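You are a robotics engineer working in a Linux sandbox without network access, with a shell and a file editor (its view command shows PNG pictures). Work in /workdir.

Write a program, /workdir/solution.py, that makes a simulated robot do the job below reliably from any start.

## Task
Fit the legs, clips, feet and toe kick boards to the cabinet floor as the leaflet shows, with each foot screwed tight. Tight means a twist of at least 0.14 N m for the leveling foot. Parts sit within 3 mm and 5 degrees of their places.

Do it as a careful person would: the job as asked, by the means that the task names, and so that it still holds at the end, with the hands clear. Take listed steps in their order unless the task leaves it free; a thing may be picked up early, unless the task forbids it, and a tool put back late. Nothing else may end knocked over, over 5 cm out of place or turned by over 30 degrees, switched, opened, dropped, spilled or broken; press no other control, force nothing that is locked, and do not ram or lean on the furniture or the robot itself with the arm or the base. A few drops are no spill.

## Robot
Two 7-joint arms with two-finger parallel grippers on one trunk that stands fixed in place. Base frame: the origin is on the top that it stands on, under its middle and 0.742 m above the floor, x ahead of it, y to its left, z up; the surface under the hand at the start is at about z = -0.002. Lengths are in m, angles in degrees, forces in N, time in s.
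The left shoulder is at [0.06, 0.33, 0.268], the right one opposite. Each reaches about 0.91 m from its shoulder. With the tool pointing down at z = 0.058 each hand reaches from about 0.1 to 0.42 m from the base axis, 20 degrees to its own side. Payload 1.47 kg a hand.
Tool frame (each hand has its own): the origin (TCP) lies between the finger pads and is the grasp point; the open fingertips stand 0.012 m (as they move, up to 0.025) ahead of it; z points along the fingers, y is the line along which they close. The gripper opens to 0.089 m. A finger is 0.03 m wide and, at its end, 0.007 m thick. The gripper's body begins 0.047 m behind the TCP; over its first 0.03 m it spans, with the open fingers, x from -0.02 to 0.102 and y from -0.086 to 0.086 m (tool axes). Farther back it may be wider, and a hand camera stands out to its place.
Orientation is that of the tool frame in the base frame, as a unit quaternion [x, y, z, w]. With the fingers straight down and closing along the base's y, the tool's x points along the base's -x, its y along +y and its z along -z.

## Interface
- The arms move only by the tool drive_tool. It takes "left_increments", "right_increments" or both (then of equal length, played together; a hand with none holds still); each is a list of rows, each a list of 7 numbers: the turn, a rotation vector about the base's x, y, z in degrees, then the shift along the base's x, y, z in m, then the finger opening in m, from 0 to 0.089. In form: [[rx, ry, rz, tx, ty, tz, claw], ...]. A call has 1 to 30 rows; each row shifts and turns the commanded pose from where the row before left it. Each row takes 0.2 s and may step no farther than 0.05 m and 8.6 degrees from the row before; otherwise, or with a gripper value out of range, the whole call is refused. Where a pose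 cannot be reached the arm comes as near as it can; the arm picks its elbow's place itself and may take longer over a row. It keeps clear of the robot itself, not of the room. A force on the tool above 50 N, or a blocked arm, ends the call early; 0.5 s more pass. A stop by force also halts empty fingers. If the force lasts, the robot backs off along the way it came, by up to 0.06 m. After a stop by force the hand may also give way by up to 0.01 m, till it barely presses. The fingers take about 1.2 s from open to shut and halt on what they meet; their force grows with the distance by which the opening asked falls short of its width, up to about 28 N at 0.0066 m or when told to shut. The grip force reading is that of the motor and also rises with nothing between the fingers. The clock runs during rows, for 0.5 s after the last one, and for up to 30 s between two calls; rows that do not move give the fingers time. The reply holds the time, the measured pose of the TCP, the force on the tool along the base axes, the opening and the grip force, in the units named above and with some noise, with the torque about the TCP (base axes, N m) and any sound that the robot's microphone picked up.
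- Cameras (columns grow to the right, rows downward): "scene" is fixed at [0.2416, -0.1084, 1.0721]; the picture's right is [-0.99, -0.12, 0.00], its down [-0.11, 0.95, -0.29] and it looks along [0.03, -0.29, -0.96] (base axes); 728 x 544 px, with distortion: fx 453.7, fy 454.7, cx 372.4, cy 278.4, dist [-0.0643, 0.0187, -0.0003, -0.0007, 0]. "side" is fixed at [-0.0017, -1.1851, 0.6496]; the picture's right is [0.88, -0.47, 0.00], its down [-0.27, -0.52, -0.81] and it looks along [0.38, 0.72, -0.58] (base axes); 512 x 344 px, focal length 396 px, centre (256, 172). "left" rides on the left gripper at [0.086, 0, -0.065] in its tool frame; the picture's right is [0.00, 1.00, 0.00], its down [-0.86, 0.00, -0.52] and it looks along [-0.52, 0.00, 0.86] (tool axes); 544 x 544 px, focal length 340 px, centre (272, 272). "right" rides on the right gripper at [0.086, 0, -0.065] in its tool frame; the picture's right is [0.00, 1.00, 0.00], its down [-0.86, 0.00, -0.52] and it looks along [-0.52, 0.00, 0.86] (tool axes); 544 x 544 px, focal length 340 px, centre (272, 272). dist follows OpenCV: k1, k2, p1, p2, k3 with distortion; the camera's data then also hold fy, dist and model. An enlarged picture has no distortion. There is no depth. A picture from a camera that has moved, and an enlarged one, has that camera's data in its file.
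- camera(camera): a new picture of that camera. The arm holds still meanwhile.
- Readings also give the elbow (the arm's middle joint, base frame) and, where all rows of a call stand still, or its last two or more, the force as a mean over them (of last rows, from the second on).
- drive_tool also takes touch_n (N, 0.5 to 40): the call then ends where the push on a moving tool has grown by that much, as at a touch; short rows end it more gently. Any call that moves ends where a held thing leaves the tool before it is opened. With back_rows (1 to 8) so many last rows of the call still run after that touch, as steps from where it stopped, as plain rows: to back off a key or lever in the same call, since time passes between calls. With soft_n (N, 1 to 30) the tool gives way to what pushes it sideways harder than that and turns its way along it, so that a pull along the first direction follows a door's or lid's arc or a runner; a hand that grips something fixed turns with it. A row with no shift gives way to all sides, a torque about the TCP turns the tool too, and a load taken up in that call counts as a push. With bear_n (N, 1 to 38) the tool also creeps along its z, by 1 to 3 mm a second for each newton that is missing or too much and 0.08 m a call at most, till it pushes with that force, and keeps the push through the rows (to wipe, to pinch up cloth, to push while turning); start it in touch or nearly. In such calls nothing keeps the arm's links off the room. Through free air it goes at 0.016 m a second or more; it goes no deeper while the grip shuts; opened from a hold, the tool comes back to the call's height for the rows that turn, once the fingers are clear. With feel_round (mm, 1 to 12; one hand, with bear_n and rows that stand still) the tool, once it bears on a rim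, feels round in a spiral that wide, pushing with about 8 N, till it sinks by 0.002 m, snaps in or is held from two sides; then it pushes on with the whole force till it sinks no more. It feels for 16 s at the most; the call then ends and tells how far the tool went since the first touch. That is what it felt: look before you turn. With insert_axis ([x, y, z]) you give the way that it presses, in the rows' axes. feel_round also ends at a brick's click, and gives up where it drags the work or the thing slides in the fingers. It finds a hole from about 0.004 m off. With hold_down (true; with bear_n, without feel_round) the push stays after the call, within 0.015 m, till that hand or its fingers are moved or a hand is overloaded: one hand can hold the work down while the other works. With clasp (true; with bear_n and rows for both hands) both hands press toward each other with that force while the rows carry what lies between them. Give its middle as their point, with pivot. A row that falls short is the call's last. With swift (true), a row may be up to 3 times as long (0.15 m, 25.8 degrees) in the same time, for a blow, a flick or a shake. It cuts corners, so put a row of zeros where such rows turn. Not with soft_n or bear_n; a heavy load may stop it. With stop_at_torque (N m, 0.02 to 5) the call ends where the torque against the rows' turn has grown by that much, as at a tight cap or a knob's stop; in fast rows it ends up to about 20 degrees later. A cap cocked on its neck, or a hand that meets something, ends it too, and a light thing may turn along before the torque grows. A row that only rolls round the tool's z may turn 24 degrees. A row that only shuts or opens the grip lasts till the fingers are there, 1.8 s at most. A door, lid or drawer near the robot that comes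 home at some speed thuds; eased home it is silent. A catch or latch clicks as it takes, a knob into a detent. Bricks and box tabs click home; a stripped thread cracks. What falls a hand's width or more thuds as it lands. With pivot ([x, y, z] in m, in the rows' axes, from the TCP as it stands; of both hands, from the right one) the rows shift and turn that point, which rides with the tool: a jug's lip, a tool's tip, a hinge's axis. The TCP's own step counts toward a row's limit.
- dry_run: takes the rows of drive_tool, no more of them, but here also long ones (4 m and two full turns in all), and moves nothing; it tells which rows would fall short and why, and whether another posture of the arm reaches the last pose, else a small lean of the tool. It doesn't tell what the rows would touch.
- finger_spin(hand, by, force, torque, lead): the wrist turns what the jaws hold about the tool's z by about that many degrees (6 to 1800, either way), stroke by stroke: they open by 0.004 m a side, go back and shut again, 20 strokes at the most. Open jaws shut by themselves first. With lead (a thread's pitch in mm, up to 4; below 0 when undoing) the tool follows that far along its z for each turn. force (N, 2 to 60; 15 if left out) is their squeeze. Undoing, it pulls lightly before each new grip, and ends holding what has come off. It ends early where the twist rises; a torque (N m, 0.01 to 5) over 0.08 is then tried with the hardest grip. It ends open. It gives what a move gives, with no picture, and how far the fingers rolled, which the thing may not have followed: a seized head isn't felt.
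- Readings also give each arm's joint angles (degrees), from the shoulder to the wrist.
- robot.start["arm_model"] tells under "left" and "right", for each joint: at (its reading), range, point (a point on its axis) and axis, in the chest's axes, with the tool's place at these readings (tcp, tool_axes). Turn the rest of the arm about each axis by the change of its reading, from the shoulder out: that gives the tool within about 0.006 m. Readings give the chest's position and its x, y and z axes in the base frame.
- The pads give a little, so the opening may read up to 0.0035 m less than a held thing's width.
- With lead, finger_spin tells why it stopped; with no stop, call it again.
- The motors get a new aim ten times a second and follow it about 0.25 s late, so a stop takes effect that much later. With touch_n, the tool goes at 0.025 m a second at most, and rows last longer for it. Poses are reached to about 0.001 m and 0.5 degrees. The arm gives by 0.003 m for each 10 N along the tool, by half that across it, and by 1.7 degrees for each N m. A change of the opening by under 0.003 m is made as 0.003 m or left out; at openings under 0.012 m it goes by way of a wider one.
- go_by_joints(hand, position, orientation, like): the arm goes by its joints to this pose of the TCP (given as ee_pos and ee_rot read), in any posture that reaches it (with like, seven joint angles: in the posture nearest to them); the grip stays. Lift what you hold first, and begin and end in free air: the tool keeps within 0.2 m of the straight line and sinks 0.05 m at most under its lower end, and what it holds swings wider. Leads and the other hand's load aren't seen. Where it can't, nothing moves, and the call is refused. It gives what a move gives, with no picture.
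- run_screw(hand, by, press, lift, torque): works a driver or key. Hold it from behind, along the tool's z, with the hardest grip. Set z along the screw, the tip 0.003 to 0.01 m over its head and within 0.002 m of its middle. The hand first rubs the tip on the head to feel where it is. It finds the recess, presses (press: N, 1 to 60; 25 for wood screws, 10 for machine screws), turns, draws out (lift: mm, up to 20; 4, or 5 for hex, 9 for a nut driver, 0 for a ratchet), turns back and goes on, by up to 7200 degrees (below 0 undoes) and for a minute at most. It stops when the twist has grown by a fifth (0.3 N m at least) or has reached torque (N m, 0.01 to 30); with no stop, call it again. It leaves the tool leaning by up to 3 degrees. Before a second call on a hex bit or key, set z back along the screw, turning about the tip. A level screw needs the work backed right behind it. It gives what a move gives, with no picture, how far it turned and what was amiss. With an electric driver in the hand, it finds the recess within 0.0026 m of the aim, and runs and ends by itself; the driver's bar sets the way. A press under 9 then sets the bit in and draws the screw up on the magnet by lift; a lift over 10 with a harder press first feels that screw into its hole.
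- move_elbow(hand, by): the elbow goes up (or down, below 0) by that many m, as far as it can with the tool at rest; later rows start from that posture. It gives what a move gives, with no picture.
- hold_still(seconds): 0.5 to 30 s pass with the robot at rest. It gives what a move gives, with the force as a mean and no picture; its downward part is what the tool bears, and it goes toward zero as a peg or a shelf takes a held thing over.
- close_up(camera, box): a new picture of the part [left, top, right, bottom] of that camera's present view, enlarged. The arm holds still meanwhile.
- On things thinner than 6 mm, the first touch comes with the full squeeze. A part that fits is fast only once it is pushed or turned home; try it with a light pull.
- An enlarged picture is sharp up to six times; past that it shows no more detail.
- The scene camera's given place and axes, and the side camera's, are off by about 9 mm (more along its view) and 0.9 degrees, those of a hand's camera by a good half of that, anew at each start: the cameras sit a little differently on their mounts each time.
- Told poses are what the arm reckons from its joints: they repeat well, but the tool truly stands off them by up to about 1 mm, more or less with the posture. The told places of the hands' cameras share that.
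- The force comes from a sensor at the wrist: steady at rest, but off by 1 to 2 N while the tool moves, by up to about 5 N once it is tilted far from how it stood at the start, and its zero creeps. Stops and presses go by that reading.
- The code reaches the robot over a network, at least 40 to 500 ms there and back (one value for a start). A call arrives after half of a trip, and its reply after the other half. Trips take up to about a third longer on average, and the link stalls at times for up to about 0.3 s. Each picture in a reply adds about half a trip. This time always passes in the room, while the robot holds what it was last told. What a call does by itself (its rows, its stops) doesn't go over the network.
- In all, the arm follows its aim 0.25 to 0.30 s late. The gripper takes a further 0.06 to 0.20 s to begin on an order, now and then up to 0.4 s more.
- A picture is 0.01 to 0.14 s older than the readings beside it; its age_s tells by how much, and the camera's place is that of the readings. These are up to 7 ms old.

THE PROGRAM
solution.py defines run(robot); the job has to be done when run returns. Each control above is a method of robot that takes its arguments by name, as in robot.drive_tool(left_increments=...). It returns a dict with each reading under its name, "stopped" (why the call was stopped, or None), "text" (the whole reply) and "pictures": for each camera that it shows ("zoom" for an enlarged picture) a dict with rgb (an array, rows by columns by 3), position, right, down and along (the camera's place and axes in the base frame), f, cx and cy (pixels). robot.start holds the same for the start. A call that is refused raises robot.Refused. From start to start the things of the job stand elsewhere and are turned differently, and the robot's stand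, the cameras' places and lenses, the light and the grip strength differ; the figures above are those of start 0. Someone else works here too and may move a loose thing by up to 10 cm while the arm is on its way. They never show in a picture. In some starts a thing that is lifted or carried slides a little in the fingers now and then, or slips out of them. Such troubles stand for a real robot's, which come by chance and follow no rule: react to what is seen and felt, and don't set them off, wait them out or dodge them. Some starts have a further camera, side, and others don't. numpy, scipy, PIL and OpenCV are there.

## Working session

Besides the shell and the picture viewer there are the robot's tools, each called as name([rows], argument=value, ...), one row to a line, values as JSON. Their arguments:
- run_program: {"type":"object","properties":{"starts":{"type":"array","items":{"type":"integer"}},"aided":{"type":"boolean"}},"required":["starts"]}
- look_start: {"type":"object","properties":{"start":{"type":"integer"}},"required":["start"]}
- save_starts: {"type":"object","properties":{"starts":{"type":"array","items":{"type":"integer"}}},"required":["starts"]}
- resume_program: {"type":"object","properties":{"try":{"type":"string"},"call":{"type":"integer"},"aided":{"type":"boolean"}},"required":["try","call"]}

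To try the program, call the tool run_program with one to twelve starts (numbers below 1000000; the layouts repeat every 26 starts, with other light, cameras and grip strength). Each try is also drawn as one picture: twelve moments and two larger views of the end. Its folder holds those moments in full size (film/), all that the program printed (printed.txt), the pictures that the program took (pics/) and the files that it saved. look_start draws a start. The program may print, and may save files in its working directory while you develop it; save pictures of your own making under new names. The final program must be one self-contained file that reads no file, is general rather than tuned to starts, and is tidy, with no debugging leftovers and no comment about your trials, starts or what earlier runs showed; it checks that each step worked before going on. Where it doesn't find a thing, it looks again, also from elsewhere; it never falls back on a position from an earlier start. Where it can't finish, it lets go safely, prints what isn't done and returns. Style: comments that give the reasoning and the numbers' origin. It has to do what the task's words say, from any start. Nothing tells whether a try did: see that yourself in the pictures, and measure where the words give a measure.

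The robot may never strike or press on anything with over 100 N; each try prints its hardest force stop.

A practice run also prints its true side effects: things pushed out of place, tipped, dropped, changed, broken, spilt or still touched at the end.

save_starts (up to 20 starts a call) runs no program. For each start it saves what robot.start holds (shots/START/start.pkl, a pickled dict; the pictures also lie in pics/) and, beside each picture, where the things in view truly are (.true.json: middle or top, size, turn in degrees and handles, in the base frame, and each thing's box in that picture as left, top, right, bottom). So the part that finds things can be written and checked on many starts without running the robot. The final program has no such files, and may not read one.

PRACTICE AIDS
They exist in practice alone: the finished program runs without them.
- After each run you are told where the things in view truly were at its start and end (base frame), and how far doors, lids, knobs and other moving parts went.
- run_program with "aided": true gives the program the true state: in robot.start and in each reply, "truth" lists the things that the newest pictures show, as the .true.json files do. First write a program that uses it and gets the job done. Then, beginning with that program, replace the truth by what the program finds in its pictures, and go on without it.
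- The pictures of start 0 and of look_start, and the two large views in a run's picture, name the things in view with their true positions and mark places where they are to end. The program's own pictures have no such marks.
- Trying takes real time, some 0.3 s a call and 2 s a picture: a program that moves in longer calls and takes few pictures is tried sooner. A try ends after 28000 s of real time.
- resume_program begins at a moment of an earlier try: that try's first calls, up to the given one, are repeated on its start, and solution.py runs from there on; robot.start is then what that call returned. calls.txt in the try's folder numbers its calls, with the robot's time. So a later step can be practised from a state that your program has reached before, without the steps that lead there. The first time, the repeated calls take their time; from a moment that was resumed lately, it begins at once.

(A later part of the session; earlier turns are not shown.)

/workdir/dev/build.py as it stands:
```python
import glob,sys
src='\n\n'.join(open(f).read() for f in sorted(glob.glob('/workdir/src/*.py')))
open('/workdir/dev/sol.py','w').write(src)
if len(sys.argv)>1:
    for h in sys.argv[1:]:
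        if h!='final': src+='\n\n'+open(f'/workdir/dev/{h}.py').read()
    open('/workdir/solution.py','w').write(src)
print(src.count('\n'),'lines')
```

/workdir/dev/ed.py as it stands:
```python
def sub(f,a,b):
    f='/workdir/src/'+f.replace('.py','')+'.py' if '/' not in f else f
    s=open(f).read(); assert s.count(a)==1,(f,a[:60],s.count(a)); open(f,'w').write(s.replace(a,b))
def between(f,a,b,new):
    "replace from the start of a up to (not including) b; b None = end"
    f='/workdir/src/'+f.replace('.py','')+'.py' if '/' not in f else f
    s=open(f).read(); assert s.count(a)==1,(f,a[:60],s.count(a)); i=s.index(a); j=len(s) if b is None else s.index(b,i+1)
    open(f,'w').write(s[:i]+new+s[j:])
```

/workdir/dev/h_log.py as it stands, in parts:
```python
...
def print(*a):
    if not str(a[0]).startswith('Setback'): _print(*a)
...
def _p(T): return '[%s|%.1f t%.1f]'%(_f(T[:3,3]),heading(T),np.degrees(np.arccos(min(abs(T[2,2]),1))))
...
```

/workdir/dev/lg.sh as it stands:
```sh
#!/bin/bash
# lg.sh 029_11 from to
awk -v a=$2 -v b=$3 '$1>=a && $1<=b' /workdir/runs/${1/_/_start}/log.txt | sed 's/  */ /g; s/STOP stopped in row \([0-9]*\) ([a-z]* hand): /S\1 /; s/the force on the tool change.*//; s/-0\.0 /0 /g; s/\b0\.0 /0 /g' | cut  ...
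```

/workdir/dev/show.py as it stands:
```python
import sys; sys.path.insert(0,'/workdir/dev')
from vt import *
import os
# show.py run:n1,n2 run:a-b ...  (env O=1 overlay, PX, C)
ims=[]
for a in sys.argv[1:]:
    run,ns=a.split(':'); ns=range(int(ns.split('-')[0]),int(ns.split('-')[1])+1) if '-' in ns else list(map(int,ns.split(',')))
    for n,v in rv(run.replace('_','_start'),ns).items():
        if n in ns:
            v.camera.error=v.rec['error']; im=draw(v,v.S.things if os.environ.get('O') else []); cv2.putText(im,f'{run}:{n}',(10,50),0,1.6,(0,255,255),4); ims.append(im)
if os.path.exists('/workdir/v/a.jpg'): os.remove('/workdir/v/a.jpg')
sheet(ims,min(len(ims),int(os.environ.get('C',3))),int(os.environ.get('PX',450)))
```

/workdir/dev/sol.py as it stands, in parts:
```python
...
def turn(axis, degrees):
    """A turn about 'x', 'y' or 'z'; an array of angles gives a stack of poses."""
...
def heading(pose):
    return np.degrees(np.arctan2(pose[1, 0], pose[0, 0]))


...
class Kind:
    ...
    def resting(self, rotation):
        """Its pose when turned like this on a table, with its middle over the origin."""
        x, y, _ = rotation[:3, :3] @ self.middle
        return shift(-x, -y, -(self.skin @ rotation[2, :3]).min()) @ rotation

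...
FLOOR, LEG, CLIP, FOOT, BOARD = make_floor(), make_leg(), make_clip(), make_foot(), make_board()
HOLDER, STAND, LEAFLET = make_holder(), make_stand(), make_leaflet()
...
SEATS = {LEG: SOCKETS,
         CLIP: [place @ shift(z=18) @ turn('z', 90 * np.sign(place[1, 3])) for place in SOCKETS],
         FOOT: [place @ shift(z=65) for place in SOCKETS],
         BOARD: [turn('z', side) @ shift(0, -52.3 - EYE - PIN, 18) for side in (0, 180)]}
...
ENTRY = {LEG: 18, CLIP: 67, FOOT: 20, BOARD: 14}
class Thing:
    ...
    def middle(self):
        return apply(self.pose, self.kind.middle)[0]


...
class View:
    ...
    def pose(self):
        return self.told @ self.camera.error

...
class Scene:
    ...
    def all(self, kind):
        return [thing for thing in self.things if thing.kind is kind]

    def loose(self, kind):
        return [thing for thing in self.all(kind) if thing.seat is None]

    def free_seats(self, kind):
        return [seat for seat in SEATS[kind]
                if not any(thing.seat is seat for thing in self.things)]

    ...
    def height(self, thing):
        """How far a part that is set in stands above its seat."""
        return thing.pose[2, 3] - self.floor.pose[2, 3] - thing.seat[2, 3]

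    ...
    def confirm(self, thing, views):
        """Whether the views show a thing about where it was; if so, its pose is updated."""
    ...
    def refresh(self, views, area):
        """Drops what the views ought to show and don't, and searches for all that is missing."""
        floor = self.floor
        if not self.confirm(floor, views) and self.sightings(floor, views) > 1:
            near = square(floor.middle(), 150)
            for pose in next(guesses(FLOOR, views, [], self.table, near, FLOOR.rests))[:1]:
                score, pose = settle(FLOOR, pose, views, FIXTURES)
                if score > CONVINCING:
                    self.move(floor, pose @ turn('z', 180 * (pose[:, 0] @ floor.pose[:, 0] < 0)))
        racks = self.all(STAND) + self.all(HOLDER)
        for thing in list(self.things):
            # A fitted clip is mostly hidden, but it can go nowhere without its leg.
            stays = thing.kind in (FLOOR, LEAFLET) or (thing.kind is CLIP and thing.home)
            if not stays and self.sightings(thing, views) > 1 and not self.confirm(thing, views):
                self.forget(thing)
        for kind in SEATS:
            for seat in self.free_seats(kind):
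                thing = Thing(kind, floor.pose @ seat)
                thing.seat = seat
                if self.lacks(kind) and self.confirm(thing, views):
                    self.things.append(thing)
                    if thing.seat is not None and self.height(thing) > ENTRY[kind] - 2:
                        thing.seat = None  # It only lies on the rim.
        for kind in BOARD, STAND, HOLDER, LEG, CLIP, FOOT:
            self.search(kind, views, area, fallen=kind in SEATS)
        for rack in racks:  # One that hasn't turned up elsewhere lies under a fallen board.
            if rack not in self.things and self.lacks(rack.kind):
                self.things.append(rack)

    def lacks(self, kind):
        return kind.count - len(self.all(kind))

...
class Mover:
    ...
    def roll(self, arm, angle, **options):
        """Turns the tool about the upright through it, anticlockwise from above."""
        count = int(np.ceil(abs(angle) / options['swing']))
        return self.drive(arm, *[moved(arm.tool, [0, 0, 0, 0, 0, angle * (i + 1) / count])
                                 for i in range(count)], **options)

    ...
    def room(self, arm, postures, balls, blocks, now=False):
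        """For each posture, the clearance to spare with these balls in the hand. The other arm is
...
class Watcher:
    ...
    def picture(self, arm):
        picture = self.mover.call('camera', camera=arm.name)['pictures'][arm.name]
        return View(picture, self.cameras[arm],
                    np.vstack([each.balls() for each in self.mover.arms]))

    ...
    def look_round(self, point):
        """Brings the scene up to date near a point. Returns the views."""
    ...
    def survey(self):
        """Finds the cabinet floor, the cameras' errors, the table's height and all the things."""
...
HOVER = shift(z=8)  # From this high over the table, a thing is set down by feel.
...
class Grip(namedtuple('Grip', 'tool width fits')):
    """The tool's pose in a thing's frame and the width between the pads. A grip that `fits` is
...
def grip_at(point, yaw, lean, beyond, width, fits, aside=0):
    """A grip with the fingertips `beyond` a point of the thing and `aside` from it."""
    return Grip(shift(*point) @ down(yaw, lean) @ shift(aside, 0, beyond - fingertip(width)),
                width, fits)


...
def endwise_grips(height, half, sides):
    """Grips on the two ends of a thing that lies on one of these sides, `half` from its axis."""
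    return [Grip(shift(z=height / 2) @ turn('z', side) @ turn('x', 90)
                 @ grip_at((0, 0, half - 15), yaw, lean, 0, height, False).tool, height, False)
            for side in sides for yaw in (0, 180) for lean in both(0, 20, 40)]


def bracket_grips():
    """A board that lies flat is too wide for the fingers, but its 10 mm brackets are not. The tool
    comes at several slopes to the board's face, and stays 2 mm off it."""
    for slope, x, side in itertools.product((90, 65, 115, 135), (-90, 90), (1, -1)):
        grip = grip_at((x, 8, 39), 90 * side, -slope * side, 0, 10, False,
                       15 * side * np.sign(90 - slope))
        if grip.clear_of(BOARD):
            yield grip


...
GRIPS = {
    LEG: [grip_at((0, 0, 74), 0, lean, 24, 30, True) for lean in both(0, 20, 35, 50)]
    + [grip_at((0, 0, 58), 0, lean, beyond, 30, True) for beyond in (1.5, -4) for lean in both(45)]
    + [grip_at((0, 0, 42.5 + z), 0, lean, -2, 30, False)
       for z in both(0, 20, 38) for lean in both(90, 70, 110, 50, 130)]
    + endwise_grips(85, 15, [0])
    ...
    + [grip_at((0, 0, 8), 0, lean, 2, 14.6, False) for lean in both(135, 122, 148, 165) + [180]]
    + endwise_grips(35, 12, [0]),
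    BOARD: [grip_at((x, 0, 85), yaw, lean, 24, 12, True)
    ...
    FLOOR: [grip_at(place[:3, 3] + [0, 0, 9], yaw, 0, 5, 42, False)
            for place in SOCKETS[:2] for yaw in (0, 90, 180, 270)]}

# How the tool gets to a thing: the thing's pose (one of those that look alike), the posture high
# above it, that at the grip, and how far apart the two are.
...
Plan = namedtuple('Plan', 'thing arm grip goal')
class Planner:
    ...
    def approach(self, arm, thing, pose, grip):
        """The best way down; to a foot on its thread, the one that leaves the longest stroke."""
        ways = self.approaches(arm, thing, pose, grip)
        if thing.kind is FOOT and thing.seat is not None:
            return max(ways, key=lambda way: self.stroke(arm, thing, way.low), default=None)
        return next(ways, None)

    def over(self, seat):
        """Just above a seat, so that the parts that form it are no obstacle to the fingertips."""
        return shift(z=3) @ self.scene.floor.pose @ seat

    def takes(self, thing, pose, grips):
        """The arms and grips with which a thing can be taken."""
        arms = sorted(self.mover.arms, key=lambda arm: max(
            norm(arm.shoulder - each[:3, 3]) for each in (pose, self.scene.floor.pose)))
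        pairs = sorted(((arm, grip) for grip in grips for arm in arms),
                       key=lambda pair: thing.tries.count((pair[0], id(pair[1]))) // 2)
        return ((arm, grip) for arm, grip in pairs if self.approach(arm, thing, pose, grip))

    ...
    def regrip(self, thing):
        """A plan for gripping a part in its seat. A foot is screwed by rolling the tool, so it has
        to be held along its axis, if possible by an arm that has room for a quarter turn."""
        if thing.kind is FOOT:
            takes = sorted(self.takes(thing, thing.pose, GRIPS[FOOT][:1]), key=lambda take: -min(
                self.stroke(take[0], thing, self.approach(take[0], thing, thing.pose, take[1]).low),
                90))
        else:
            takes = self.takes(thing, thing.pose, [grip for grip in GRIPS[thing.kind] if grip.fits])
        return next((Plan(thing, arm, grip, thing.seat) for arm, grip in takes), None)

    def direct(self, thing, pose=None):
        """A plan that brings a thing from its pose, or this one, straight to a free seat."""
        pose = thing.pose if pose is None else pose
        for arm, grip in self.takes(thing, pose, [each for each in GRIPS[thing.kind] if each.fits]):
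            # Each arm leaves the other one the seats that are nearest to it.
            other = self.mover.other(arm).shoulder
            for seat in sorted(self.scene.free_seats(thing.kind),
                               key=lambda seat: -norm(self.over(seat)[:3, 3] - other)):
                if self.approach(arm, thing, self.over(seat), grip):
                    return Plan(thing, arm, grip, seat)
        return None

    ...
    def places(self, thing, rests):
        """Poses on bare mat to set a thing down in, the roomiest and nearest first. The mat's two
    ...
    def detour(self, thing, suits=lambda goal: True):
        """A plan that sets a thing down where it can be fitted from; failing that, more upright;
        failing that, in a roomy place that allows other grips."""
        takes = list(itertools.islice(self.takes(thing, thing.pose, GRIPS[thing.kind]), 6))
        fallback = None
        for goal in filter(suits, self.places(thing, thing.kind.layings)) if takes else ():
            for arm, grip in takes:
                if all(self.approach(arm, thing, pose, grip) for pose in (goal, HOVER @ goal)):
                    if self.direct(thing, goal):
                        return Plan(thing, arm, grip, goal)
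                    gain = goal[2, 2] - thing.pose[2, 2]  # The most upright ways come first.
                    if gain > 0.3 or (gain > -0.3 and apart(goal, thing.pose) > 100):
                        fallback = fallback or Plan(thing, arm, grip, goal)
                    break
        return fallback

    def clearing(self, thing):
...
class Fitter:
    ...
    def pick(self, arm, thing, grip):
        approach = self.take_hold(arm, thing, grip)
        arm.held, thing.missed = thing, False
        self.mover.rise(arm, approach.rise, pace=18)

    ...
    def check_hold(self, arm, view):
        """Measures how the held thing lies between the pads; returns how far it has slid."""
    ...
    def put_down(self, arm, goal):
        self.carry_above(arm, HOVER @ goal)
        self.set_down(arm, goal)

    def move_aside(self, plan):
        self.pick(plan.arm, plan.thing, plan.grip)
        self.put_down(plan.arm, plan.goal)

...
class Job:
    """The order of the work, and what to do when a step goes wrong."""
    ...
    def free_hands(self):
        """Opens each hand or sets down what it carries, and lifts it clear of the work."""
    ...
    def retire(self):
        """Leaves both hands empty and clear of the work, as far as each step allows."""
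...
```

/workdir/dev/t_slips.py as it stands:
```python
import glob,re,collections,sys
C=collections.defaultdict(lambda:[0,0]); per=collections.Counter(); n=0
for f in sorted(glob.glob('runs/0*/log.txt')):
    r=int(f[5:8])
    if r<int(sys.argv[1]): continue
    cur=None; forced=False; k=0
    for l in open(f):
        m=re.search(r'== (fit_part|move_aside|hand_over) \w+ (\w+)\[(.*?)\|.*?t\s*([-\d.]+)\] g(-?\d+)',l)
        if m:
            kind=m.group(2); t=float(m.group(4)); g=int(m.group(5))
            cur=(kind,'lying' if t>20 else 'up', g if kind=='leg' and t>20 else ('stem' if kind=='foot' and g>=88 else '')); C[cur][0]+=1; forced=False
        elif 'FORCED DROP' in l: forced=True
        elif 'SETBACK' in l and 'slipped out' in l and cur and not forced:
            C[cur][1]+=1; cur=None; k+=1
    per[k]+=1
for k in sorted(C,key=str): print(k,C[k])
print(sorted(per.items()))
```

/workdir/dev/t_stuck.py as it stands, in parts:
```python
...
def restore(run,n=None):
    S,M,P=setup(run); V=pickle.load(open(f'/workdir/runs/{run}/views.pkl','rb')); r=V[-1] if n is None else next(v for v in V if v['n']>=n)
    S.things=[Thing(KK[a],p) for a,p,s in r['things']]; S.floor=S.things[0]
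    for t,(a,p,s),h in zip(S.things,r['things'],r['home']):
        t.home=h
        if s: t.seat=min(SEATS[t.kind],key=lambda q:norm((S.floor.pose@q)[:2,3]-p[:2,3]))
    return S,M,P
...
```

```bash
cd /workdir; python3 dev/build.py >/dev/null; cat > /tmp/a.py <<'EOF'
import sys; sys.path.insert(0,'/workdir/dev')
from t_stuck import *
S,M,P=restore('056_start360',255)
for t in S.things: print(t.kind.name,np.round(t.middle()),round(heading(t.pose)),t.seat is not None)
t=S.loose(LEG)[0]
print([np.round(P.over(s)[:3,3]) for s in S.free_seats(LEG)])
G=GRIPS[LEG]
print('seat',[(a.name,i) for a in M.arms for i,g in enumerate(G) if g.fits and P.approach(a,t,P.over(S.free_seats(LEG)[0]),g)])
print('takes',[(a.name,[i for i,q in enumerate(G) if q is g][0]) for a,g in P.takes(t,t.pose,G)])
for goal in P.places(t,LEG.layings):
    print(np.round(goal[:3,3]),round(goal[2,2]),round(np.degrees(np.arctan2(goal[1,2],goal[0,2]))),bool(P.direct(t,goal)),end=';')
EOF
python3 /tmp/a.py 2>&1 | cut -c1-2500; ls runs/056_start360 | head; ls runs/056_start360/film | tail -3
```

```text
cabinet floor [ 274. -116.   10.] 15 False
leaflet [ 630. -367.  123.] -84 False
leaflet [583.  98. 123.] 95 False
leaflet [547. 557. 123.] -85 False
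leaflet [660. 996. 123.] -112 False
board [321.  88.  41.] -173 False
board [ 369. -291.   40.] 0 False
board stand [320.  96.  -1.] 7 False
board stand [ 368. -298.   -1.] -180 False
foot holder [ 371. -391.    4.] 100 False
leg [347. -42.  55.] 15 True
leg [ 374. -143.   56.] 15 True
leg [173. -88.  55.] 15 True
clip [ 114. -469.   -2.] 123 False
clip [ 261. -499.   -2.] -68 False
clip [ 373. -591.   -2.] -157 False
clip [ 354. -490.   -2.] -47 False
foot [ 477. -492.    8.] 12 False
foot [ 185. -405.    8.] 12 False
foot [ 288. -585.    8.] 12 False
foot [ 477. -372.   13.] 12 False
leg [250. 204.   6.] 0 False
[array([ 200., -189.,   15.])]
seat [('right', 0), ('right', 1), ('right', 2), ('right', 3), ('right', 4), ('right', 6), ('right', 7), ('right', 9), ('left', 1), ('left', 2), ('left', 3), ('left', 4), ('left', 5), ('left', 6), ('left', 7), ('left', 9)]
takes [('left', 11), ('right', 11), ('left', 12), ('right', 12), ('left', 13), ('right', 13), ('left', 14), ('right', 14), ('left', 17), ('right', 17), ('right', 18), ('left', 21), ('right', 21), ('left', 22), ('right', 22), ('left', 23), ('right', 23), ('left', 24), ('right', 24), ('left', 31), ('right', 31), ('left', 32), ('right', 32), ('left', 33), ('right', 33), ('left', 34), ('right', 34), ('left', 37), ('right', 37), ('right', 38), ('left', 41), ('right', 41), ('left', 42), ('right', 42), ('right', 43), ('right', 44), ('left', 51), ('right', 51), ('right', 52), ('left', 53), ('right', 53), ('left', 54), ('right', 54), ('left', 57), ('right', 57), ('right', 58), ('left', 64), ('left', 66), ('right', 66), ('left', 67), ('right', 67), ('right', 68), ('left', 70)]
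[280. 224.  -9.] 1 0 True;[280. 224.  -9.] 1 0 True;[280. 224.  -9.] 1 0 True;[280. 224.  -9.] 1 0 True;[280. 224.  -9.] 1 0 True;[280. 224.  -9.] 1 0 True;[280. 224.  -9.] 1 0 True;[280. 224.  -9.] 1 0 True;[350. 234.  -9.] 1 0 True;[350. 234.  -9.] 1 0 True;[350. 234.  -9.] 1 0 True;[350. 234.  -9.] 1 0 True;[350. 234.  -9.] 1 0 True;[350. 234.  -9.] 1 0 True;[350. 234.  -9.] 1 0 True;[350. 234.  -9.] 1 0 True;[220. 184.  -9.] 1 0 True;[220. 184.  -9.] 1 0 True;[220. 184.  -9.] 1 0 True;[220. 184.  -9.] 1 0 True;[220. 184.  -9.] 1 0 True;[220. 184.  -9.] 1 0 True;[220. 184.  -9.] 1 0 True;[220. 184.  -9.] 1 0 True;[100. 114.  -9.] 1 0 True;[100. 114.  -9.] 1 0 True;[100. 114.  -9.] 1 0 True;[100. 114.  -9.] 1 0 True;[100. 114.  -9.] 1 0 True;[100. 114.  -9.] 1 0 True;[100. 114.  -9.] 1 0 True;[100. 114.  -9.] 1 0 True;[130.  44.  -9.] 1 0 True;[130.  44.  -9.] 1 0 True;[130.  44.  -9.] 1 0 True;[130.  44.  -9.] 1 0 True;[130.  44.  -9.] 1 0 True;[130.  44.  -9.] 1 0 True;[130.  44.  -9.] 1 0 True;[130.  44.  -9.] 1 0 True;[410. 194.  -9.] 1 0 True;[410. 194.  -9.] 1 0 True;[410. 194.  -9.] 1 0 True;[410. 194.  -9.] 1 0 True;[410. 194.  -9.] 1 0 True;[410. 194.  -9.] 1 0 True;[410. 194.  -9.] 1 0 True;[410. 194.  -9.] 1 0 True;[150. 164.  -9.] 1 0 True;[150. 164.  -9.] 1 0 True;[150. 164.  -9.] 1 0 True;[150. 164.  -9.] 1 0 True;[150. 164.  -9.] 1 0 True;[150. 164.  -9.] 1 0 True;[150. 164.  -9.] 1 0 True;[150. 164.  -9.] 1 0 True;[430.  34.  -9.] 1 0 True;[430.  34.  -9.] 1 0 True;[430.  34.  -9.] 1 0 True;[430.  34.  -9.] 1 0 True;[430.  34.  -9.] 1 0 True;[430.  34.  -9.] 1 0 True;[430.  34.  -9.] 1 0 True;[430.  34.  -9.] 1 0 True;[440. -36.  -9.] 1 0 True;[440. -36.  -9.] 1 0 True;[440. -36.  -9.] 1 0 True;[440. -36.  -9.] 1 0 True;[440. -36.  -9.] 1 0 True;[440. -36.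  -9.] 1 0 True;[440. -36.  -9.] 1 0 True;[440. -36.  -9.] 1 0 True;[  90. -146.   -9.] 1 0 True;[  90. -146.   -9.] 1 0 True;[  90. -146.   -9.] 1 0 True;[  90. -146.   -9.] 1 0 True;[  90. -146.   -9.] 1 0 True;[  90. -146.   -9.] 1 0 True;[  90. -146.   -9.] 1 0 True;[  90. -146.   -9.] 1 0 True;[ 190. -516.   -9.] 1 0 True;[ 190. -516.   -9.] 1 0 True;[ 190. -516.   -9.] 1 0 True;[ 190. -516.   -9.] 1 0 True;[ 190. -516.   -9.] 1 0 True;[ 190. -516.   -9.] 1 0 True;[ 190. -516.   -9.] 1 0 True;[ 190. -516.   -9.] 1 0 True;[ 170. -586.   -9.] 1 0 True;[ 170. -586.   -9.] 1 0 True;[ 170. -586.   -9.] 1 0 True;[ 170. -586.   -9.] 1 0 True;[ 170. -586.   -9.] 1 0 True;[ 170. -586.   -9.]
calls.txt
film
film.png
log.txt
pics
printed.txt
solution.py
views.pkl
09_2426s.png
10_2834s.png
11_3174s.png
```

```bash
cd /workdir; W=170 bash dev/lg.sh 056_358 542 556; python3 dev/t_stuck.py 056_start362 88 -415 545; cat dev/h_x.py | head -60; cat dev/h_rest.py
```

```text
542 confirm cabinet floor True m0.74 step -0.2 -0.1 0 0 0 -0.1 
542 confirm board True m0.58 step -0.1 0 0 0 0 0 
542 confirm leg True m0.42 step 0.2 -0.1 -0.4 0 0 -0.2 
542 confirm leg True m0.46 step -0.1 -0.2 0.1 0 0 0 
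542 confirm foot True m0.60 step 0.2 -0.2 -0.3 0 0 0 
542 confirm foot True m0.60 step -0.1 0 0.7 0 0 0 
542 confirm foot True m0.46 step 0.3 -0.3 0 0 0 -0.9 
542 confirm foot False m0.05 step 0 0 0 0 0 0 
542 confirm foot False m0.06 step 0 0 0 0 0 0 
542 refresh 4 views; gone new foot[125.3 28.9 27.2|-168.2 t0.0]
542 == move_aside left foot[125.3 28.9 27.2|-168.2 t0.0] g88 [112.5 102.4 14.1|0 t90.0]
543 l d1(0 0 0 0.0) [27.1 702.2 360.8|94.8 t0.3] F 0 0.9 -0.5 T-0.01 w30.0 
544 r go [369.3 -425.1 334.5|-91.6 t9.9] F 0.1 -0.3 -0.2 T0.00 w15.9 
545 r go [28.2 -701.9 361.8|-94.9 t0.1] F 0.4 0.3 -0.2 T0.00 w15.9 
547 l go [395.7 375.0 268.9|66.3 t26.0] F -0.5 1.5 -0.7 T-0.02 w30.0 
548 l go [133.2 42.5 175.2|56.5 t44.9] F 0.1 1.0 -0.5 T0.05 w30.0 
550 confirm foot False m0.25 step 0 0 0 0 0 0 
551 l d23(0.2 0.3 -0.3 -111.4) to5 [134.2 42.0 65.5|57.4 t45.4] F 0.4 0.8 -0.3 T0.02 w30.0 
552 confirm foot True m0.40 step -0.3 -1.4 0 0 0 0 
553 l d7(-0.4 -0.4 -1.1 -30.2) to5 [133.3 41.1 34.4|56.3 t44.8] F 0.4 1.0 -0.3 T0.03 w30.0 
554 l d1(0 0 0 0.0) [133.3 41.2 34.4|56.1 t44.8] F 0.4 0.8 -0.2 T0.02 w14.7 
555 l d8(0 0 0 140.0) [132.9 41.7 121.6|56.3 t44.6] F 0.4 0.9 -0.3 T0.02 w0.0 S6 the held thing left the tool; 
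555 !! SETBACK a foot slipped out of the fingers
556 l d1(0 0 0 0.0) [132.9 41.6 121.5|56.3 t44.7] F 0.4 0.8 -0.4 T0.02 w15.9 
g91 spin 270 col -7.5 blocks -2.6 board [ -7.5 -99. ] fits False w 14.6 [19.21 -0.   -4.01] [-0.85  0.    0.53]
g92 spin 75 col -7.7 blocks 8.1 board [ -7.7 -99. ] fits False w 14.6 [-12.01  -0.   -11.21] [0.53 0.   0.85]
g92 spin 60 col -9.0 blocks -8.4 board [ -9. -99.] fits False w 14.6 [-12.01  -0.   -11.21] [0.53 0.   0.85]
g88 spin 90 col -9.8 blocks 2.9 board [ -9.8 -99. ] fits False w 14.6 [-16.02  -0.    -8.02] [0.71 0.   0.71]
g89 spin 270 col -9.8 blocks 2.9 board [ -9.8 -99. ] fits False w 14.6 [16.02 -0.   -8.02] [-0.71  0.    0.71]
g88 spin 75 col -5.8 blocks -10.1 board [-10.1 -99. ] fits False w 14.6 [-16.02  -0.    -8.02] [0.71 0.   0.71]
[]
direct 0s None
detour 0s None
towing 8s None
clearing 9s None
def _run(robot):
    import glob,re
    t=robot.start['time_s']; best=None
    for f in glob.glob(f'/workdir/runs/{_RUNS}_start*/log.txt'):
        for l in open(f):
            m=re.match(r' *(\d+) +([\d.]+) +([rl]) \S.*?\[(\S+) (\S+) (\S+)\|',l)
            if m and abs(float(m[2])-t)<30:
                k=int(m[3]=='l'); e=abs(float(m[2])-t)+norm(np.float64(m.groups()[3:])-1000*np.array(robot.start[('right','left')[k]+'_ee_pos']))
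                best=min(best or (1e9,),(e,f.split('/')[3],int(m[1]),k))
    _log('resumed',best); _,run,n,k=best
    J=_resumed(robot,run,n); J.mover.busy=J.mover.arms[k]
    for a in J.mover.arms: a.opening=a.opening if a.opening>2 else 0
    for t in J.scene.things: t.sure=1.5
    la=J.watcher.look_again
    J.watcher.look_again=lambda p: la(np.r_[J.mover.busy.tool[:2,3],J.scene.table] if p is None else p)
    J.persevere(); J.retire(); print({k:int(v) for k,v in J.missing().items()})
_RUNS='050'
def _restore(J,run,n):
    "state of a logged run as of its last picture up to call n"
    V=[r for r in pickle.load(open(f'/workdir/runs/{run}/views.pkl','rb')) if r['n']<=n]; S,W=J.scene,J.watcher
    KK={k.name:k for k in (FLOOR,LEG,CLIP,FOOT,BOARD,HOLDER,STAND,LEAFLET)}; A={a.name:a for a in J.mover.arms}; W.cameras={}
    i=next(i for i,r in enumerate(V) if len(r['things'])>1); last=V[-1]; ov=[]
    for r in V[:i]:
        pic=dict(r['pic'],rgb=cv2.imdecode(r['png'],1)); a=A[r['arm']]
        if a not in W.cameras:
            W.cameras[a]=Camera(pic,r['tool']); L=[l for l in open(f'/workdir/runs/{run}/log.txt') if ' table ' in l][0].split('table')[1].replace(';','').split()
            W.cameras[a].error=moved(np.eye(4),np.float64(L[1:7] if a.name=='right' else L[7:13]))
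        ov.append(View(pic,W.cameras[a],r['balls']))
    S.things=[Thing(KK[k],p) for k,p,s in V[i]['things']]; S.floor=S.things[0]; S.table=last['table']; S.mat=W.map_mat(ov)
    S.things=[Thing(KK[a],p) for a,p,s in last['things']]; S.floor=S.things[0]; S.table=last['table']; S.unseen=[box(600,800,0,275,740,860)]; J.surveyed=J.made_room=True
    for t,(a,p,s),h in zip(S.things,last['things'],last['home']):
        t.home=h
        if s: t.seat=min(SEATS[t.kind],key=lambda q:norm((S.floor.pose@q)[:2,3]-p[:2,3]))
    for a in A.values(): a.opening=a.width
def _resumed(robot,run,n):
    robot.start['pictures']=pickle.load(open('/workdir/shots/0/start.pkl','rb'))['pictures']
    J=Job(robot); _restore(J,run,n); return J
```

```bash
cd /workdir; cat > /tmp/e.py <<'EOF'
from ed import *
sub('70_grips','''def bracket_grips():''','''def toppled_foot_grips():
    """A foot that lies on rim and tip is 43 to 45 mm wide from every side, so the fingers can come
    straight down at any yaw that has room. The low side of its rim is 8 mm above the table."""
    for above, yaw in itertools.product((2.5, 5), range(0, 360, 20)):
        tool = grip_at((5, 0, above), yaw, 0, 0, 44, False).tool
        yield Grip(inv(FOOT.resting(turn('y', 51))) @ tool, 44, False)


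def bracket_grips():''')
sub('70_grips','''    + endwise_grips(35, 12, [0]),''','''    + endwise_grips(35, 12, [0]) + list(toppled_foot_grips()),''')
sub('70_grips','''# How the tool gets to a thing:''','''FITTING = {kind: [grip for grip in grips if grip.fits] for kind, grips in GRIPS.items()}

# How the tool gets to a thing:''')
sub('70_grips','''(0, 90, 180, 270)]}

FITTING''','''(0, 90, 180, 270)]}
FITTING''')
sub('70_grips','''[grip for grip in GRIPS[thing.kind] if grip.fits])''','''FITTING[thing.kind])''')
sub('70_grips','''[each for each in GRIPS[thing.kind] if each.fits]):''','''FITTING[thing.kind]):''')
sub('70_grips','''        failing that, in a roomy place that allows other grips."""''','''        failing that, in a roomy place, if possible one that allows a grip for fitting."""''')
sub('70_grips','''        fallback = None
''','''        fallbacks = []
''')
sub('70_grips','''                        fallback = fallback or Plan(thing, arm, grip, goal)
                    break
        return fallback
''','''                        fallbacks.append(Plan(thing, arm, grip, goal))
                    break
        good = (plan for plan in fallbacks if any(self.takes(thing, plan.goal, FITTING[thing.kind])))
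        return next(itertools.chain(good, fallbacks), None)
''')
sub('45_scene','''        racks = self.all(STAND) + self.all(HOLDER)
''','''        racks = self.all(STAND) + self.all(HOLDER)
        self.search_seats(views)  # What has fallen into a seat hides the parts below it.
''')
sub('45_scene','''        for kind in SEATS:
            for seat in self.free_seats(kind):
                thing = Thing(kind, floor.pose @ seat)
                thing.seat = seat
                if self.lacks(kind) and self.confirm(thing, views):
                    self.things.append(thing)
                    if thing.seat is not None and self.height(thing) > ENTRY[kind] - 2:
                        thing.seat = None  # It only lies on the rim.
        for kind in BOARD''','''        self.search_seats(views)
        for kind in BOARD''')
sub('45_scene','''    def lacks(self, kind):''','''    def search_seats(self, views):
        """Adds the missing parts that the views show in a free seat."""
        for kind in SEATS:
            for seat in self.free_seats(kind):
                thing = Thing(kind, self.floor.pose @ seat)
                thing.seat = seat
                if self.lacks(kind) and self.confirm(thing, views):
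                    self.things.append(thing)
                    if thing.seat is not None and self.height(thing) > ENTRY[kind] - 2:
                        thing.seat = None  # It only lies on the rim.

    def lacks(self, kind):''')
EOF
PYTHONPATH=dev python3 /tmp/e.py; python3 dev/build.py; awk 'length>100' src/*.py
(python3 dev/t_stuck.py 056_start360 250 204 255 | tail -4 | cut -c1-200) & (python3 dev/t_stuck.py 056_start357 325 -395 715 | tail -5| cut -c1-200) ; wait;  python3 dev/t_stuck.py 056_start359 162 -464 420 | tail -5| cut -c1-200;  python3 dev/t_stuck.py 056_start359 287 -478 420 | tail -5| cut -c1-200; python3 dev/t_stuck.py 056_start358 194 -1 478 | tail -5| cut -c1-200; cat dev/t_rum.py
```

```text
2345 lines
        good = (plan for plan in fallbacks if any(self.takes(thing, plan.goal, FITTING[thing.kind])))
direct 0s None
detour 9s ('leg', 'left', array([310.05, 254.25,   5.93]), array([-1.,  0.,  0.]))
towing 0s None
clearing 0s ('board', 'left', array([437.25,  34.2 ,  -9.07]), array([0., 0., 1.]))
[]
direct 0s None
detour 1s None
towing 19s ('foot', 'right', array([ 336.09, -406.32,   -4.78]), array([-0.78, -0.  ,  0.63]))
clearing 0s None
[('right', [17]), ('right', [33]), ('right', [41]), ('right', [57]), ('right', [65]), ('right', [81])]
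direct 0s None
detour 63s ('foot', 'right', array([  76.36, -582.26,    2.92]), array([-0.78,  0.  ,  0.63]))
towing 0s None
clearing 20s ('foot', 'right', array([  76.36, -662.26,    2.92]), array([-0.78,  0.  ,  0.63]))
[('right', [122]), ('right', [140])]
direct 0s None
detour 1s ('foot', 'right', array([  80.36, -591.91,    2.92]), array([-0.78,  0.  ,  0.63]))
towing 1s None
clearing 23s ('foot', 'right', array([  76.36, -582.26,    2.92]), array([-0.78,  0.  ,  0.63]))
[('right', [129]), ('left', [129]), ('right', [130]), ('left', [130]), ('right', [139]), ('left', [139])]
direct 0s None
detour 1s ('foot', 'right', array([ 106.36, -107.63,   -3.98]), array([-0.78,  0.  ,  0.63]))
towing 1s None
clearing 0s None
import sys; sys.path.insert(0,'/workdir/dev')
from t_hole import *
# t_rum.py run:a-b : redo the refresh with these views
run,ns=sys.argv[1].split(':'); a,b=map(int,ns.split('-')); V=list(iv(run.replace('_','_start'),lambda r:a<=r['n']<=b)); S=V[0].S
c=np.mean([v.pose()[:3,3]+v.pose()[:3,:3]@[0,-100,400] for v in V],0); old=list(S.things); t0=time.time()
S.refresh(V,square(c,260) if len(V)<9 else S.area()); T=[x for v in V for x in v.rec['truth']]
def d(t):
    C=[x for x in T if x['name'].split()[-1]==t.kind.name.split()[-1]]
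    x=min(C,key=lambda x:norm(1000*np.array(x['centre'])-t.middle())) if C else dict(centre=0,tilt=0)
    return '%s %s t%.0f m%.2f sure%.1f true-est %s t%s'%(t.kind.name,t.middle().round(),np.degrees(np.arccos(np.clip(t.pose[2,2],-1,1))),match(t.kind,t.pose,V,S.blocks(t)),t.sure,(1000*np.array(x['centre'])-t.middle()).round(),x['tilt'])
print(sys.argv[1],len(V),'%.0fs'%(time.time()-t0),'gone',[d(t) for t in old if t not in S.things],'new',[d(t) for t in S.things if t not in old],'lacks',[k.name for k in SEATS if S.lacks(k)])
```

```bash
cd /workdir; python3 dev/t_stuck.py 056_start357 325 -395 715 | head -6| cut -c1-200; python3 dev/t_rum.py 056_359:446-458 | cut -c1-400; O=1 PX=420 C=4 python3 dev/show.py 056_357:721-734
```

```text
g129 spin 345 col 48.0 blocks -0.3 cabinet floor [ -0.3 -99. ] fits False w 44 [-7.29  0.   29.88] [ 0.78 -0.   -0.63]
g13 spin 0 col 48.0 blocks -1.3 cabinet floor [ -1.3 -99. ] fits True w 43.8 [-15.45   0.    41.76] [ 0.5  -0.   -0.87]
g9 spin 180 col 48.0 blocks -1.3 cabinet floor [ -1.3 -99. ] fits True w 43.8 [15.45  0.   41.76] [-0.5  -0.   -0.87]
g128 spin 345 col 48.0 blocks -1.6 cabinet floor [ -1.6 -99. ] fits False w 44 [-7.29  0.   29.88] [ 0.78 -0.   -0.63]
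g7 spin 180 col 48.0 blocks -2.2 cabinet floor [ -2.2 -99. ] fits True w 43.8 [11.62  0.   45.32] [-0.26 -0.   -0.97]
g81 spin 180 col 48.0 blocks -2.5 board stand [ -2.5 -99. ] fits False w 43.8 [10.19  0.   46.26] [-0.78 -0.   -0.63]
056_359:446-458 4 1s gone [] new ['foot [ 221. -372.  114.] t0 m0.62 sure3.9 true-est [-221.  372. -114.] t0'] lacks []
```

View /workdir/v/a.jpg

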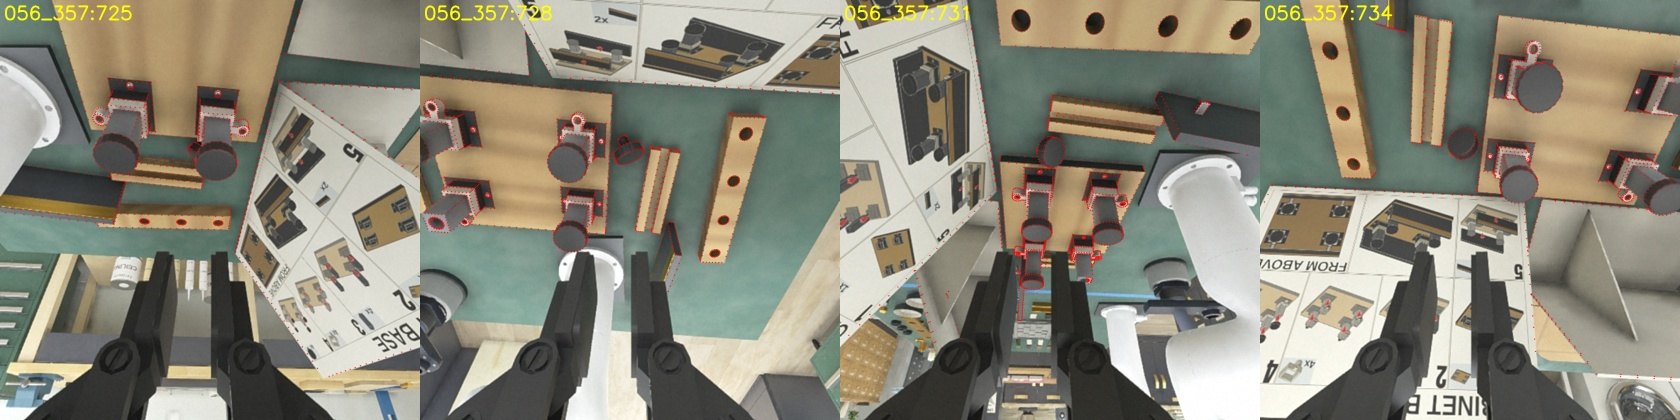

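```bash
cd /workdir; cat > /tmp/e.py <<'EOF'
from ed import *
sub('70_grips','''        good = (plan for plan in fallbacks if any(self.takes(thing, plan.goal, FITTING[thing.kind])))
''','''        good = (plan for plan in fallbacks
                if any(self.takes(thing, plan.goal, FITTING[thing.kind])))
''')
EOF
PYTHONPATH=dev python3 /tmp/e.py
cat > dev/h_pinch.py <<'EOF'
def _run(robot):
    J=Job(robot); S,M,P,F,W=J.scene,J.mover,J.planner,J.fitter,J.watcher
    W.survey(); J.surveyed=True
    t=S.loose(FOOT)[0]
    arm,grip=next(P.takes(t,t.pose,GRIPS[FOOT][3:5]))
    goal=next(g for g in P.places(t,[FOOT.layings[1]]) if norm(g[:2,3]-arm.shoulder[:2])>220 and all(P.approach(arm,t,q,grip) for q in (g,HOVER@g)))
    F.move_aside(Plan(t,arm,grip,goal)); spot=t.middle()
    G=GRIPS[FOOT][-36:]; off=int(abs(S.floor.pose[1,3]))%2
    for k in range(off,18,2):
        try:
            J.free_hands(); W.look_round(spot); t=min(S.loose(FOOT),key=lambda t:norm(t.middle()-spot)+(300 if t.pose[2,2]>.9 else 0)); spot=t.middle()
            take=next(P.takes(t,t.pose,[G[k],G[k+18]]),None)
            if not take: print('PINCH',20*k,'no take',_p(t.pose)); continue
            arm,grip=take; goal=t.pose
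            F.pick(arm,t,grip); w=arm.width
            for a in 30,-30: M.roll(arm,a,swing=8)
            slid=F.check_hold(arm,W.picture(arm))
            F.put_down(arm,goal)
            print('PINCH',20*k,'deep' if grip is G[k] else 'high','ok width %.1f slid %.1f'%(w,slid))
        except Setback as e: print('PINCH',20*k,'deep' if take and take[1] is G[k] else 'high','FAIL',e)
    J.retire()
EOF
python3 dev/build.py h_log h_pinch; tail -12 dev/h_log.py
```

```text
2450 lines
def _sinit(s,m): _log('!! SETBACK',m); _si(s,m)
Setback.__init__=_sinit
_ji=Job.__init__
def _jinit(s,r): _ST['J']=s; _ji(s,r)
Job.__init__=_jinit
_run=run
def run(robot):
    global _LOG
    _LOG=open('log.txt','w'); t=time.time(); c=time.process_time()
    try: _run(_Robot(robot))
    except Exception as e: _log(traceback.format_exc()); print('CRASH',repr(e)[:200])
    _log('end real %.0f cpu %.0f'%(time.time()-t,time.process_time()-c)); pickle.dump(_ST['views'],open('views.pkl','wb'))
```

run_program(starts=[0,2,10,12], aided=true)

```text
start 0: the program ran to its end; ended at 642 s after 394 calls; force stops 0; side effects: none; picture: runs/057_start0/film.png
truly, at the start (base frame, m): cabinet floor middle [0.32, -0.337, 0.018], turned -90.0 degrees; cabinet leg middle [0.086, -0.201, 0.041], turned 29.0 degrees; toe kick clip middle [0.363, -0.825, 0.005], turned -104.0 degrees; cabinet leg middle [0.314, -0.07, 0.041], turned -90.0 degrees; toe kick clip middle [0.144, -0.527, 0.005], turned 143.0 degrees; cabinet leg middle [0.297, 0.017, 0.041], turned 16.0 degrees; toe kick clip middle [0.259, -0.791, 0.005], turned -30.0 degrees; cabinet leg middle [0.156, -0.091, 0.041], turned 37.0 degrees; toe kick clip middle [0.454, -0.785, 0.005], turned -35.0 degrees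; toe kick board middle [0.328, -0.154, 0.048], turned -176.0 degrees; toe kick board middle [0.339, -0.53, 0.048], turned 3.0 degrees; leveling foot middle [0.197, -0.609, 0.02], turned -153.0 degrees; leveling foot middle [0.105, -0.663, 0.016], turned 11.0 degrees; leveling foot middle [0.233, -0.709, 0.016], turned -85.0 degrees; leveling foot middle [0.366, -0.72, 0.016], turned -25.0 degrees; leaflet middle [0.588, -0.132, 0.131], turned 91.0 degrees
truly, at the end (base frame, m): cabinet floor middle [0.253, -0.339, 0.018], turned -90.0 degrees; cabinet leg middle [0.086, -0.201, 0.041], turned 29.0 degrees; toe kick clip middle [0.363, -0.825, 0.005], turned -104.0 degrees; cabinet leg middle [0.314, -0.07, 0.041], turned -90.0 degrees; toe kick clip middle [0.144, -0.527, 0.005], turned 143.0 degrees; cabinet leg middle [0.297, 0.017, 0.041], turned 16.0 degrees; toe kick clip middle [0.259, -0.791, 0.005], turned -30.0 degrees; cabinet leg middle [0.156, -0.091, 0.041], turned 37.0 degrees; toe kick clip middle [0.454, -0.785, 0.005], turned -35.0 degrees; toe kick board middle [0.328, -0.154, 0.048], turned -176.0 degrees; toe kick board middle [0.339, -0.53, 0.048], turned 3.0 degrees; leveling foot middle [0.197, -0.609, 0.02], turned -153.0 degrees; leveling foot middle [0.072, -0.66, 0.013], turned 1.0 degrees; leveling foot middle [0.233, -0.709, 0.016], turned -85.0 degrees; leveling foot middle [0.366, -0.72, 0.016], turned -25.0 degrees
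PINCH 20 deep ok width 45.6 slid 3.3
PINCH 60 deep ok width 42.9 slid 2.3
PINCH 100 deep ok width 42.9 slid 0.2
PINCH 140 deep ok width 44.1 slid 6.3
PINCH 180 deep ok width 43.5 slid 0.2
PINCH 220 deep ok width 44.7 slid 8.3
PINCH 260 deep ok width 43.2 slid 1.4
PINCH 300 deep ok width 43.2 slid 2.8
PINCH 340 deep ok width 45.3 slid 0.1

start 2: the program ran to its end; ended at 770 s after 409 calls; force stops 0; side effects: none; picture: runs/057_start2/film.png
truly, at the start (base frame, m): cabinet floor middle [0.369, -0.144, 0.017], turned -88.0 degrees; toe kick clip middle [0.357, -0.544, 0.005], turned -15.0 degrees; cabinet leg middle [0.087, 0.058, 0.04], turned 39.0 degrees; toe kick clip middle [0.195, -0.342, 0.005], turned 5.0 degrees; cabinet leg middle [0.351, 0.222, 0.04], turned -164.0 degrees; toe kick clip middle [0.449, -0.585, 0.005], turned 111.0 degrees; cabinet leg middle [0.438, 0.213, 0.04], turned 113.0 degrees; toe kick clip middle [0.5, -0.494, 0.005], turned 11.0 degrees; toe kick board middle [0.333, 0.09, 0.048], turned 170.0 degrees; toe kick board middle [0.371, -0.312, 0.048], turned 5.0 degrees; leveling foot middle [0.214, -0.55, 0.015], turned -36.0 degrees; leveling foot middle [0.187, -0.109, 0.015], turned -137.0 degrees; leveling foot middle [0.412, -0.367, 0.02], turned 5.0 degrees; leveling foot middle [0.494, -0.41, 0.02], turned -84.0 degrees; leaflet middle [0.625, -0.356, 0.131], turned -85.0 degrees; foot holder middle [0.386, -0.421, 0.011], turned -84.0 degrees
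truly, at the end (base frame, m): cabinet floor middle [0.369, -0.144, 0.017], turned -88.0 degrees; cabinet leg middle [0.155, 0.224, 0.04], turned -50.0 degrees; toe kick clip middle [0.357, -0.544, 0.005], turned -15.0 degrees; cabinet leg middle [0.087, 0.058, 0.04], turned 39.0 degrees; toe kick clip middle [0.195, -0.342, 0.005], turned 5.0 degrees; cabinet leg middle [0.351, 0.222, 0.04], turned -164.0 degrees; toe kick clip middle [0.449, -0.585, 0.005], turned 111.0 degrees; cabinet leg middle [0.438, 0.213, 0.04], turned 113.0 degrees; toe kick clip middle [0.5, -0.494, 0.005], turned 11.0 degrees; toe kick board middle [0.333, 0.09, 0.048], turned 170.0 degrees; toe kick board middle [0.371, -0.312, 0.048], turned 5.0 degrees; leveling foot middle [0.214, -0.55, 0.015], turned -36.0 degrees; leveling foot middle [0.138, -0.127, 0.015], turned 50.0 degrees; leveling foot middle [0.412, -0.367, 0.02], turned 5.0 degrees; leveling foot middle [0.494, -0.41, 0.02], turned -84.0 degrees
PINCH 0 deep ok width 43.2 slid 0.1
PINCH 40 deep ok width 44.7 slid 0.0
PINCH 80 deep ok width 43.7 slid 1.4
PINCH 120 deep ok width 42.9 slid 6.0
PINCH 160 deep ok width 45.2 slid 0.9
PINCH 200 deep ok width 44.7 slid 1.4
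PINCH 240 deep ok width 42.9 slid 2.4
PINCH 280 deep ok width 43.2 slid 2.1
PINCH 320 high FAIL a foot slipped out of the fingers

start 10: the program ran to its end; ended at 516 s after 284 calls; force stops 0; side effects: none; picture: runs/057_start10/film.png
truly, at the start (base frame, m): cabinet floor middle [0.286, -0.208, 0.018], turned 86.0 degrees; cabinet leg middle [0.116, -0.167, 0.041], turned 54.0 degrees; toe kick clip middle [0.159, -0.547, 0.005], turned -89.0 degrees; cabinet leg middle [0.386, 0.096, 0.041], turned 121.0 degrees; toe kick clip middle [0.097, -0.438, 0.005], turned 37.0 degrees; cabinet leg middle [0.449, 0.051, 0.041], turned 26.0 degrees; toe kick clip middle [0.319, -0.664, 0.005], turned -38.0 degrees; cabinet leg middle [0.275, 0.167, 0.041], turned 28.0 degrees; toe kick clip middle [0.356, -0.583, 0.005], turned 93.0 degrees; toe kick board middle [0.215, 0.003, 0.048], turned 175.0 degrees; toe kick board middle [0.309, -0.408, 0.048], turned -11.0 degrees; leveling foot middle [-0.001, -0.528, 0.016], turned 89.0 degrees; leveling foot middle [0.248, -0.595, 0.016], turned 8.0 degrees; leveling foot middle [0.186, -0.671, 0.016], turned 147.0 degrees; leveling foot middle [0.398, -0.498, 0.021], turned -93.0 degrees; leaflet middle [0.586, -0.024, 0.131], turned 85.0 degrees
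truly, at the end (base frame, m): cabinet floor middle [0.286, -0.208, 0.018], turned 86.0 degrees; cabinet leg middle [0.116, -0.167, 0.041], turned 54.0 degrees; toe kick clip middle [0.159, -0.547, 0.005], turned -89.0 degrees; cabinet leg middle [0.386, 0.096, 0.041], turned 121.0 degrees; toe kick clip middle [0.097, -0.438, 0.005], turned 37.0 degrees; cabinet leg middle [0.449, 0.051, 0.041], turned 26.0 degrees; toe kick clip middle [0.319, -0.664, 0.005], turned -38.0 degrees; cabinet leg middle [0.275, 0.167, 0.041], turned 28.0 degrees; toe kick clip middle [0.356, -0.583, 0.005], turned 93.0 degrees; toe kick board middle [0.215, 0.003, 0.048], turned 175.0 degrees; toe kick board middle [0.309, -0.408, 0.048], turned -11.0 degrees; leveling foot middle [-0.001, -0.528, 0.016], turned 89.0 degrees; leveling foot middle [0.248, -0.595, 0.016], turned 8.0 degrees; leveling foot middle [0.106, -0.085, 0.013], turned 138.0 degrees; leveling foot middle [0.398, -0.498, 0.021], turned -93.0 degrees
PINCH 20 deep ok width 45.5 slid 1.6
PINCH 60 no take [97.0 -77.2 2.5|0.9 t51.0]
PINCH 100 no take [97.0 -77.3 2.5|1.1 t51.0]
PINCH 140 no take [97.0 -77.4 2.5|1.1 t51.0]
PINCH 180 no take [96.9 -77.4 2.5|1.4 t51.0]
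PINCH 220 no take [97.2 -77.6 2.5|1.6 t51.0]
PINCH 260 no take [97.1 -77.5 2.5|1.5 t51.0]
PINCH 300 deep ok width 42.3 slid 0.0
PINCH 340 high ok width 45.2 slid 0.0

start 12: the program ran to its end; ended at 674 s after 384 calls; force stops 0; side effects: none; picture: runs/057_start12/film.png
truly, at the start (base frame, m): cabinet floor middle [0.342, -0.355, 0.016], turned -83.0 degrees; cabinet leg middle [0.147, -0.269, 0.039], turned -149.0 degrees; toe kick clip middle [0.115, -0.593, 0.003], turned 12.0 degrees; cabinet leg middle [0.301, 0.075, 0.039], turned -73.0 degrees; toe kick clip middle [0.347, -0.772, 0.003], turned -12.0 degrees; cabinet leg middle [0.231, -0.043, 0.039], turned -93.0 degrees; toe kick clip middle [0.407, -0.718, 0.003], turned 7.0 degrees; cabinet leg middle [0.08, -0.141, 0.039], turned -155.0 degrees; toe kick clip middle [0.483, -0.695, 0.003], turned -10.0 degrees; toe kick board middle [0.288, -0.15, 0.046], turned 180.0 degrees; toe kick board middle [0.346, -0.53, 0.046], turned 9.0 degrees; leveling foot middle [0.179, -0.451, 0.014], turned -44.0 degrees; leveling foot middle [0.475, -0.788, 0.014], turned 90.0 degrees; leveling foot middle [0.139, -0.814, 0.014], turned 34.0 degrees; leveling foot middle [0.264, -0.768, 0.014], turned 29.0 degrees; leaflet middle [0.568, -0.106, 0.129], turned 96.0 degrees
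truly, at the end (base frame, m): cabinet floor middle [0.342, -0.355, 0.016], turned -83.0 degrees; cabinet leg middle [0.147, -0.269, 0.039], turned -149.0 degrees; toe kick clip middle [0.115, -0.593, 0.003], turned 12.0 degrees; cabinet leg middle [0.301, 0.075, 0.039], turned -73.0 degrees; toe kick clip middle [0.347, -0.772, 0.003], turned -12.0 degrees; cabinet leg middle [0.231, -0.043, 0.039], turned -93.0 degrees; toe kick clip middle [0.407, -0.718, 0.003], turned 7.0 degrees; cabinet leg middle [0.08, -0.141, 0.039], turned -155.0 degrees; toe kick clip middle [0.483, -0.695, 0.003], turned -10.0 degrees; toe kick board middle [0.288, -0.15, 0.046], turned 180.0 degrees; toe kick board middle [0.346, -0.53, 0.046], turned 9.0 degrees; leveling foot middle [0.348, -0.021, 0.011], turned -21.0 degrees; leveling foot middle [0.475, -0.788, 0.014], turned 90.0 degrees; leveling foot middle [0.139, -0.814, 0.014], turned 34.0 degrees; leveling foot middle [0.264, -0.768, 0.014], turned 29.0 degrees
PINCH 0 deep ok width 43.2 slid 0.0
PINCH 40 no take [349.6 -38.0 0.1|90.7 t51.0]
PINCH 80 deep ok width 43.7 slid 1.5
PINCH 120 deep ok width 43.2 slid 0.1
PINCH 160 high ok width 45.1 slid 4.5
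PINCH 200 deep ok width 45.6 slid 2.9
PINCH 240 deep ok width 42.5 slid 0.0
PINCH 280 deep ok width 43.7 slid 1.1
PINCH 320 deep ok width 43.7 slid 0.0
```

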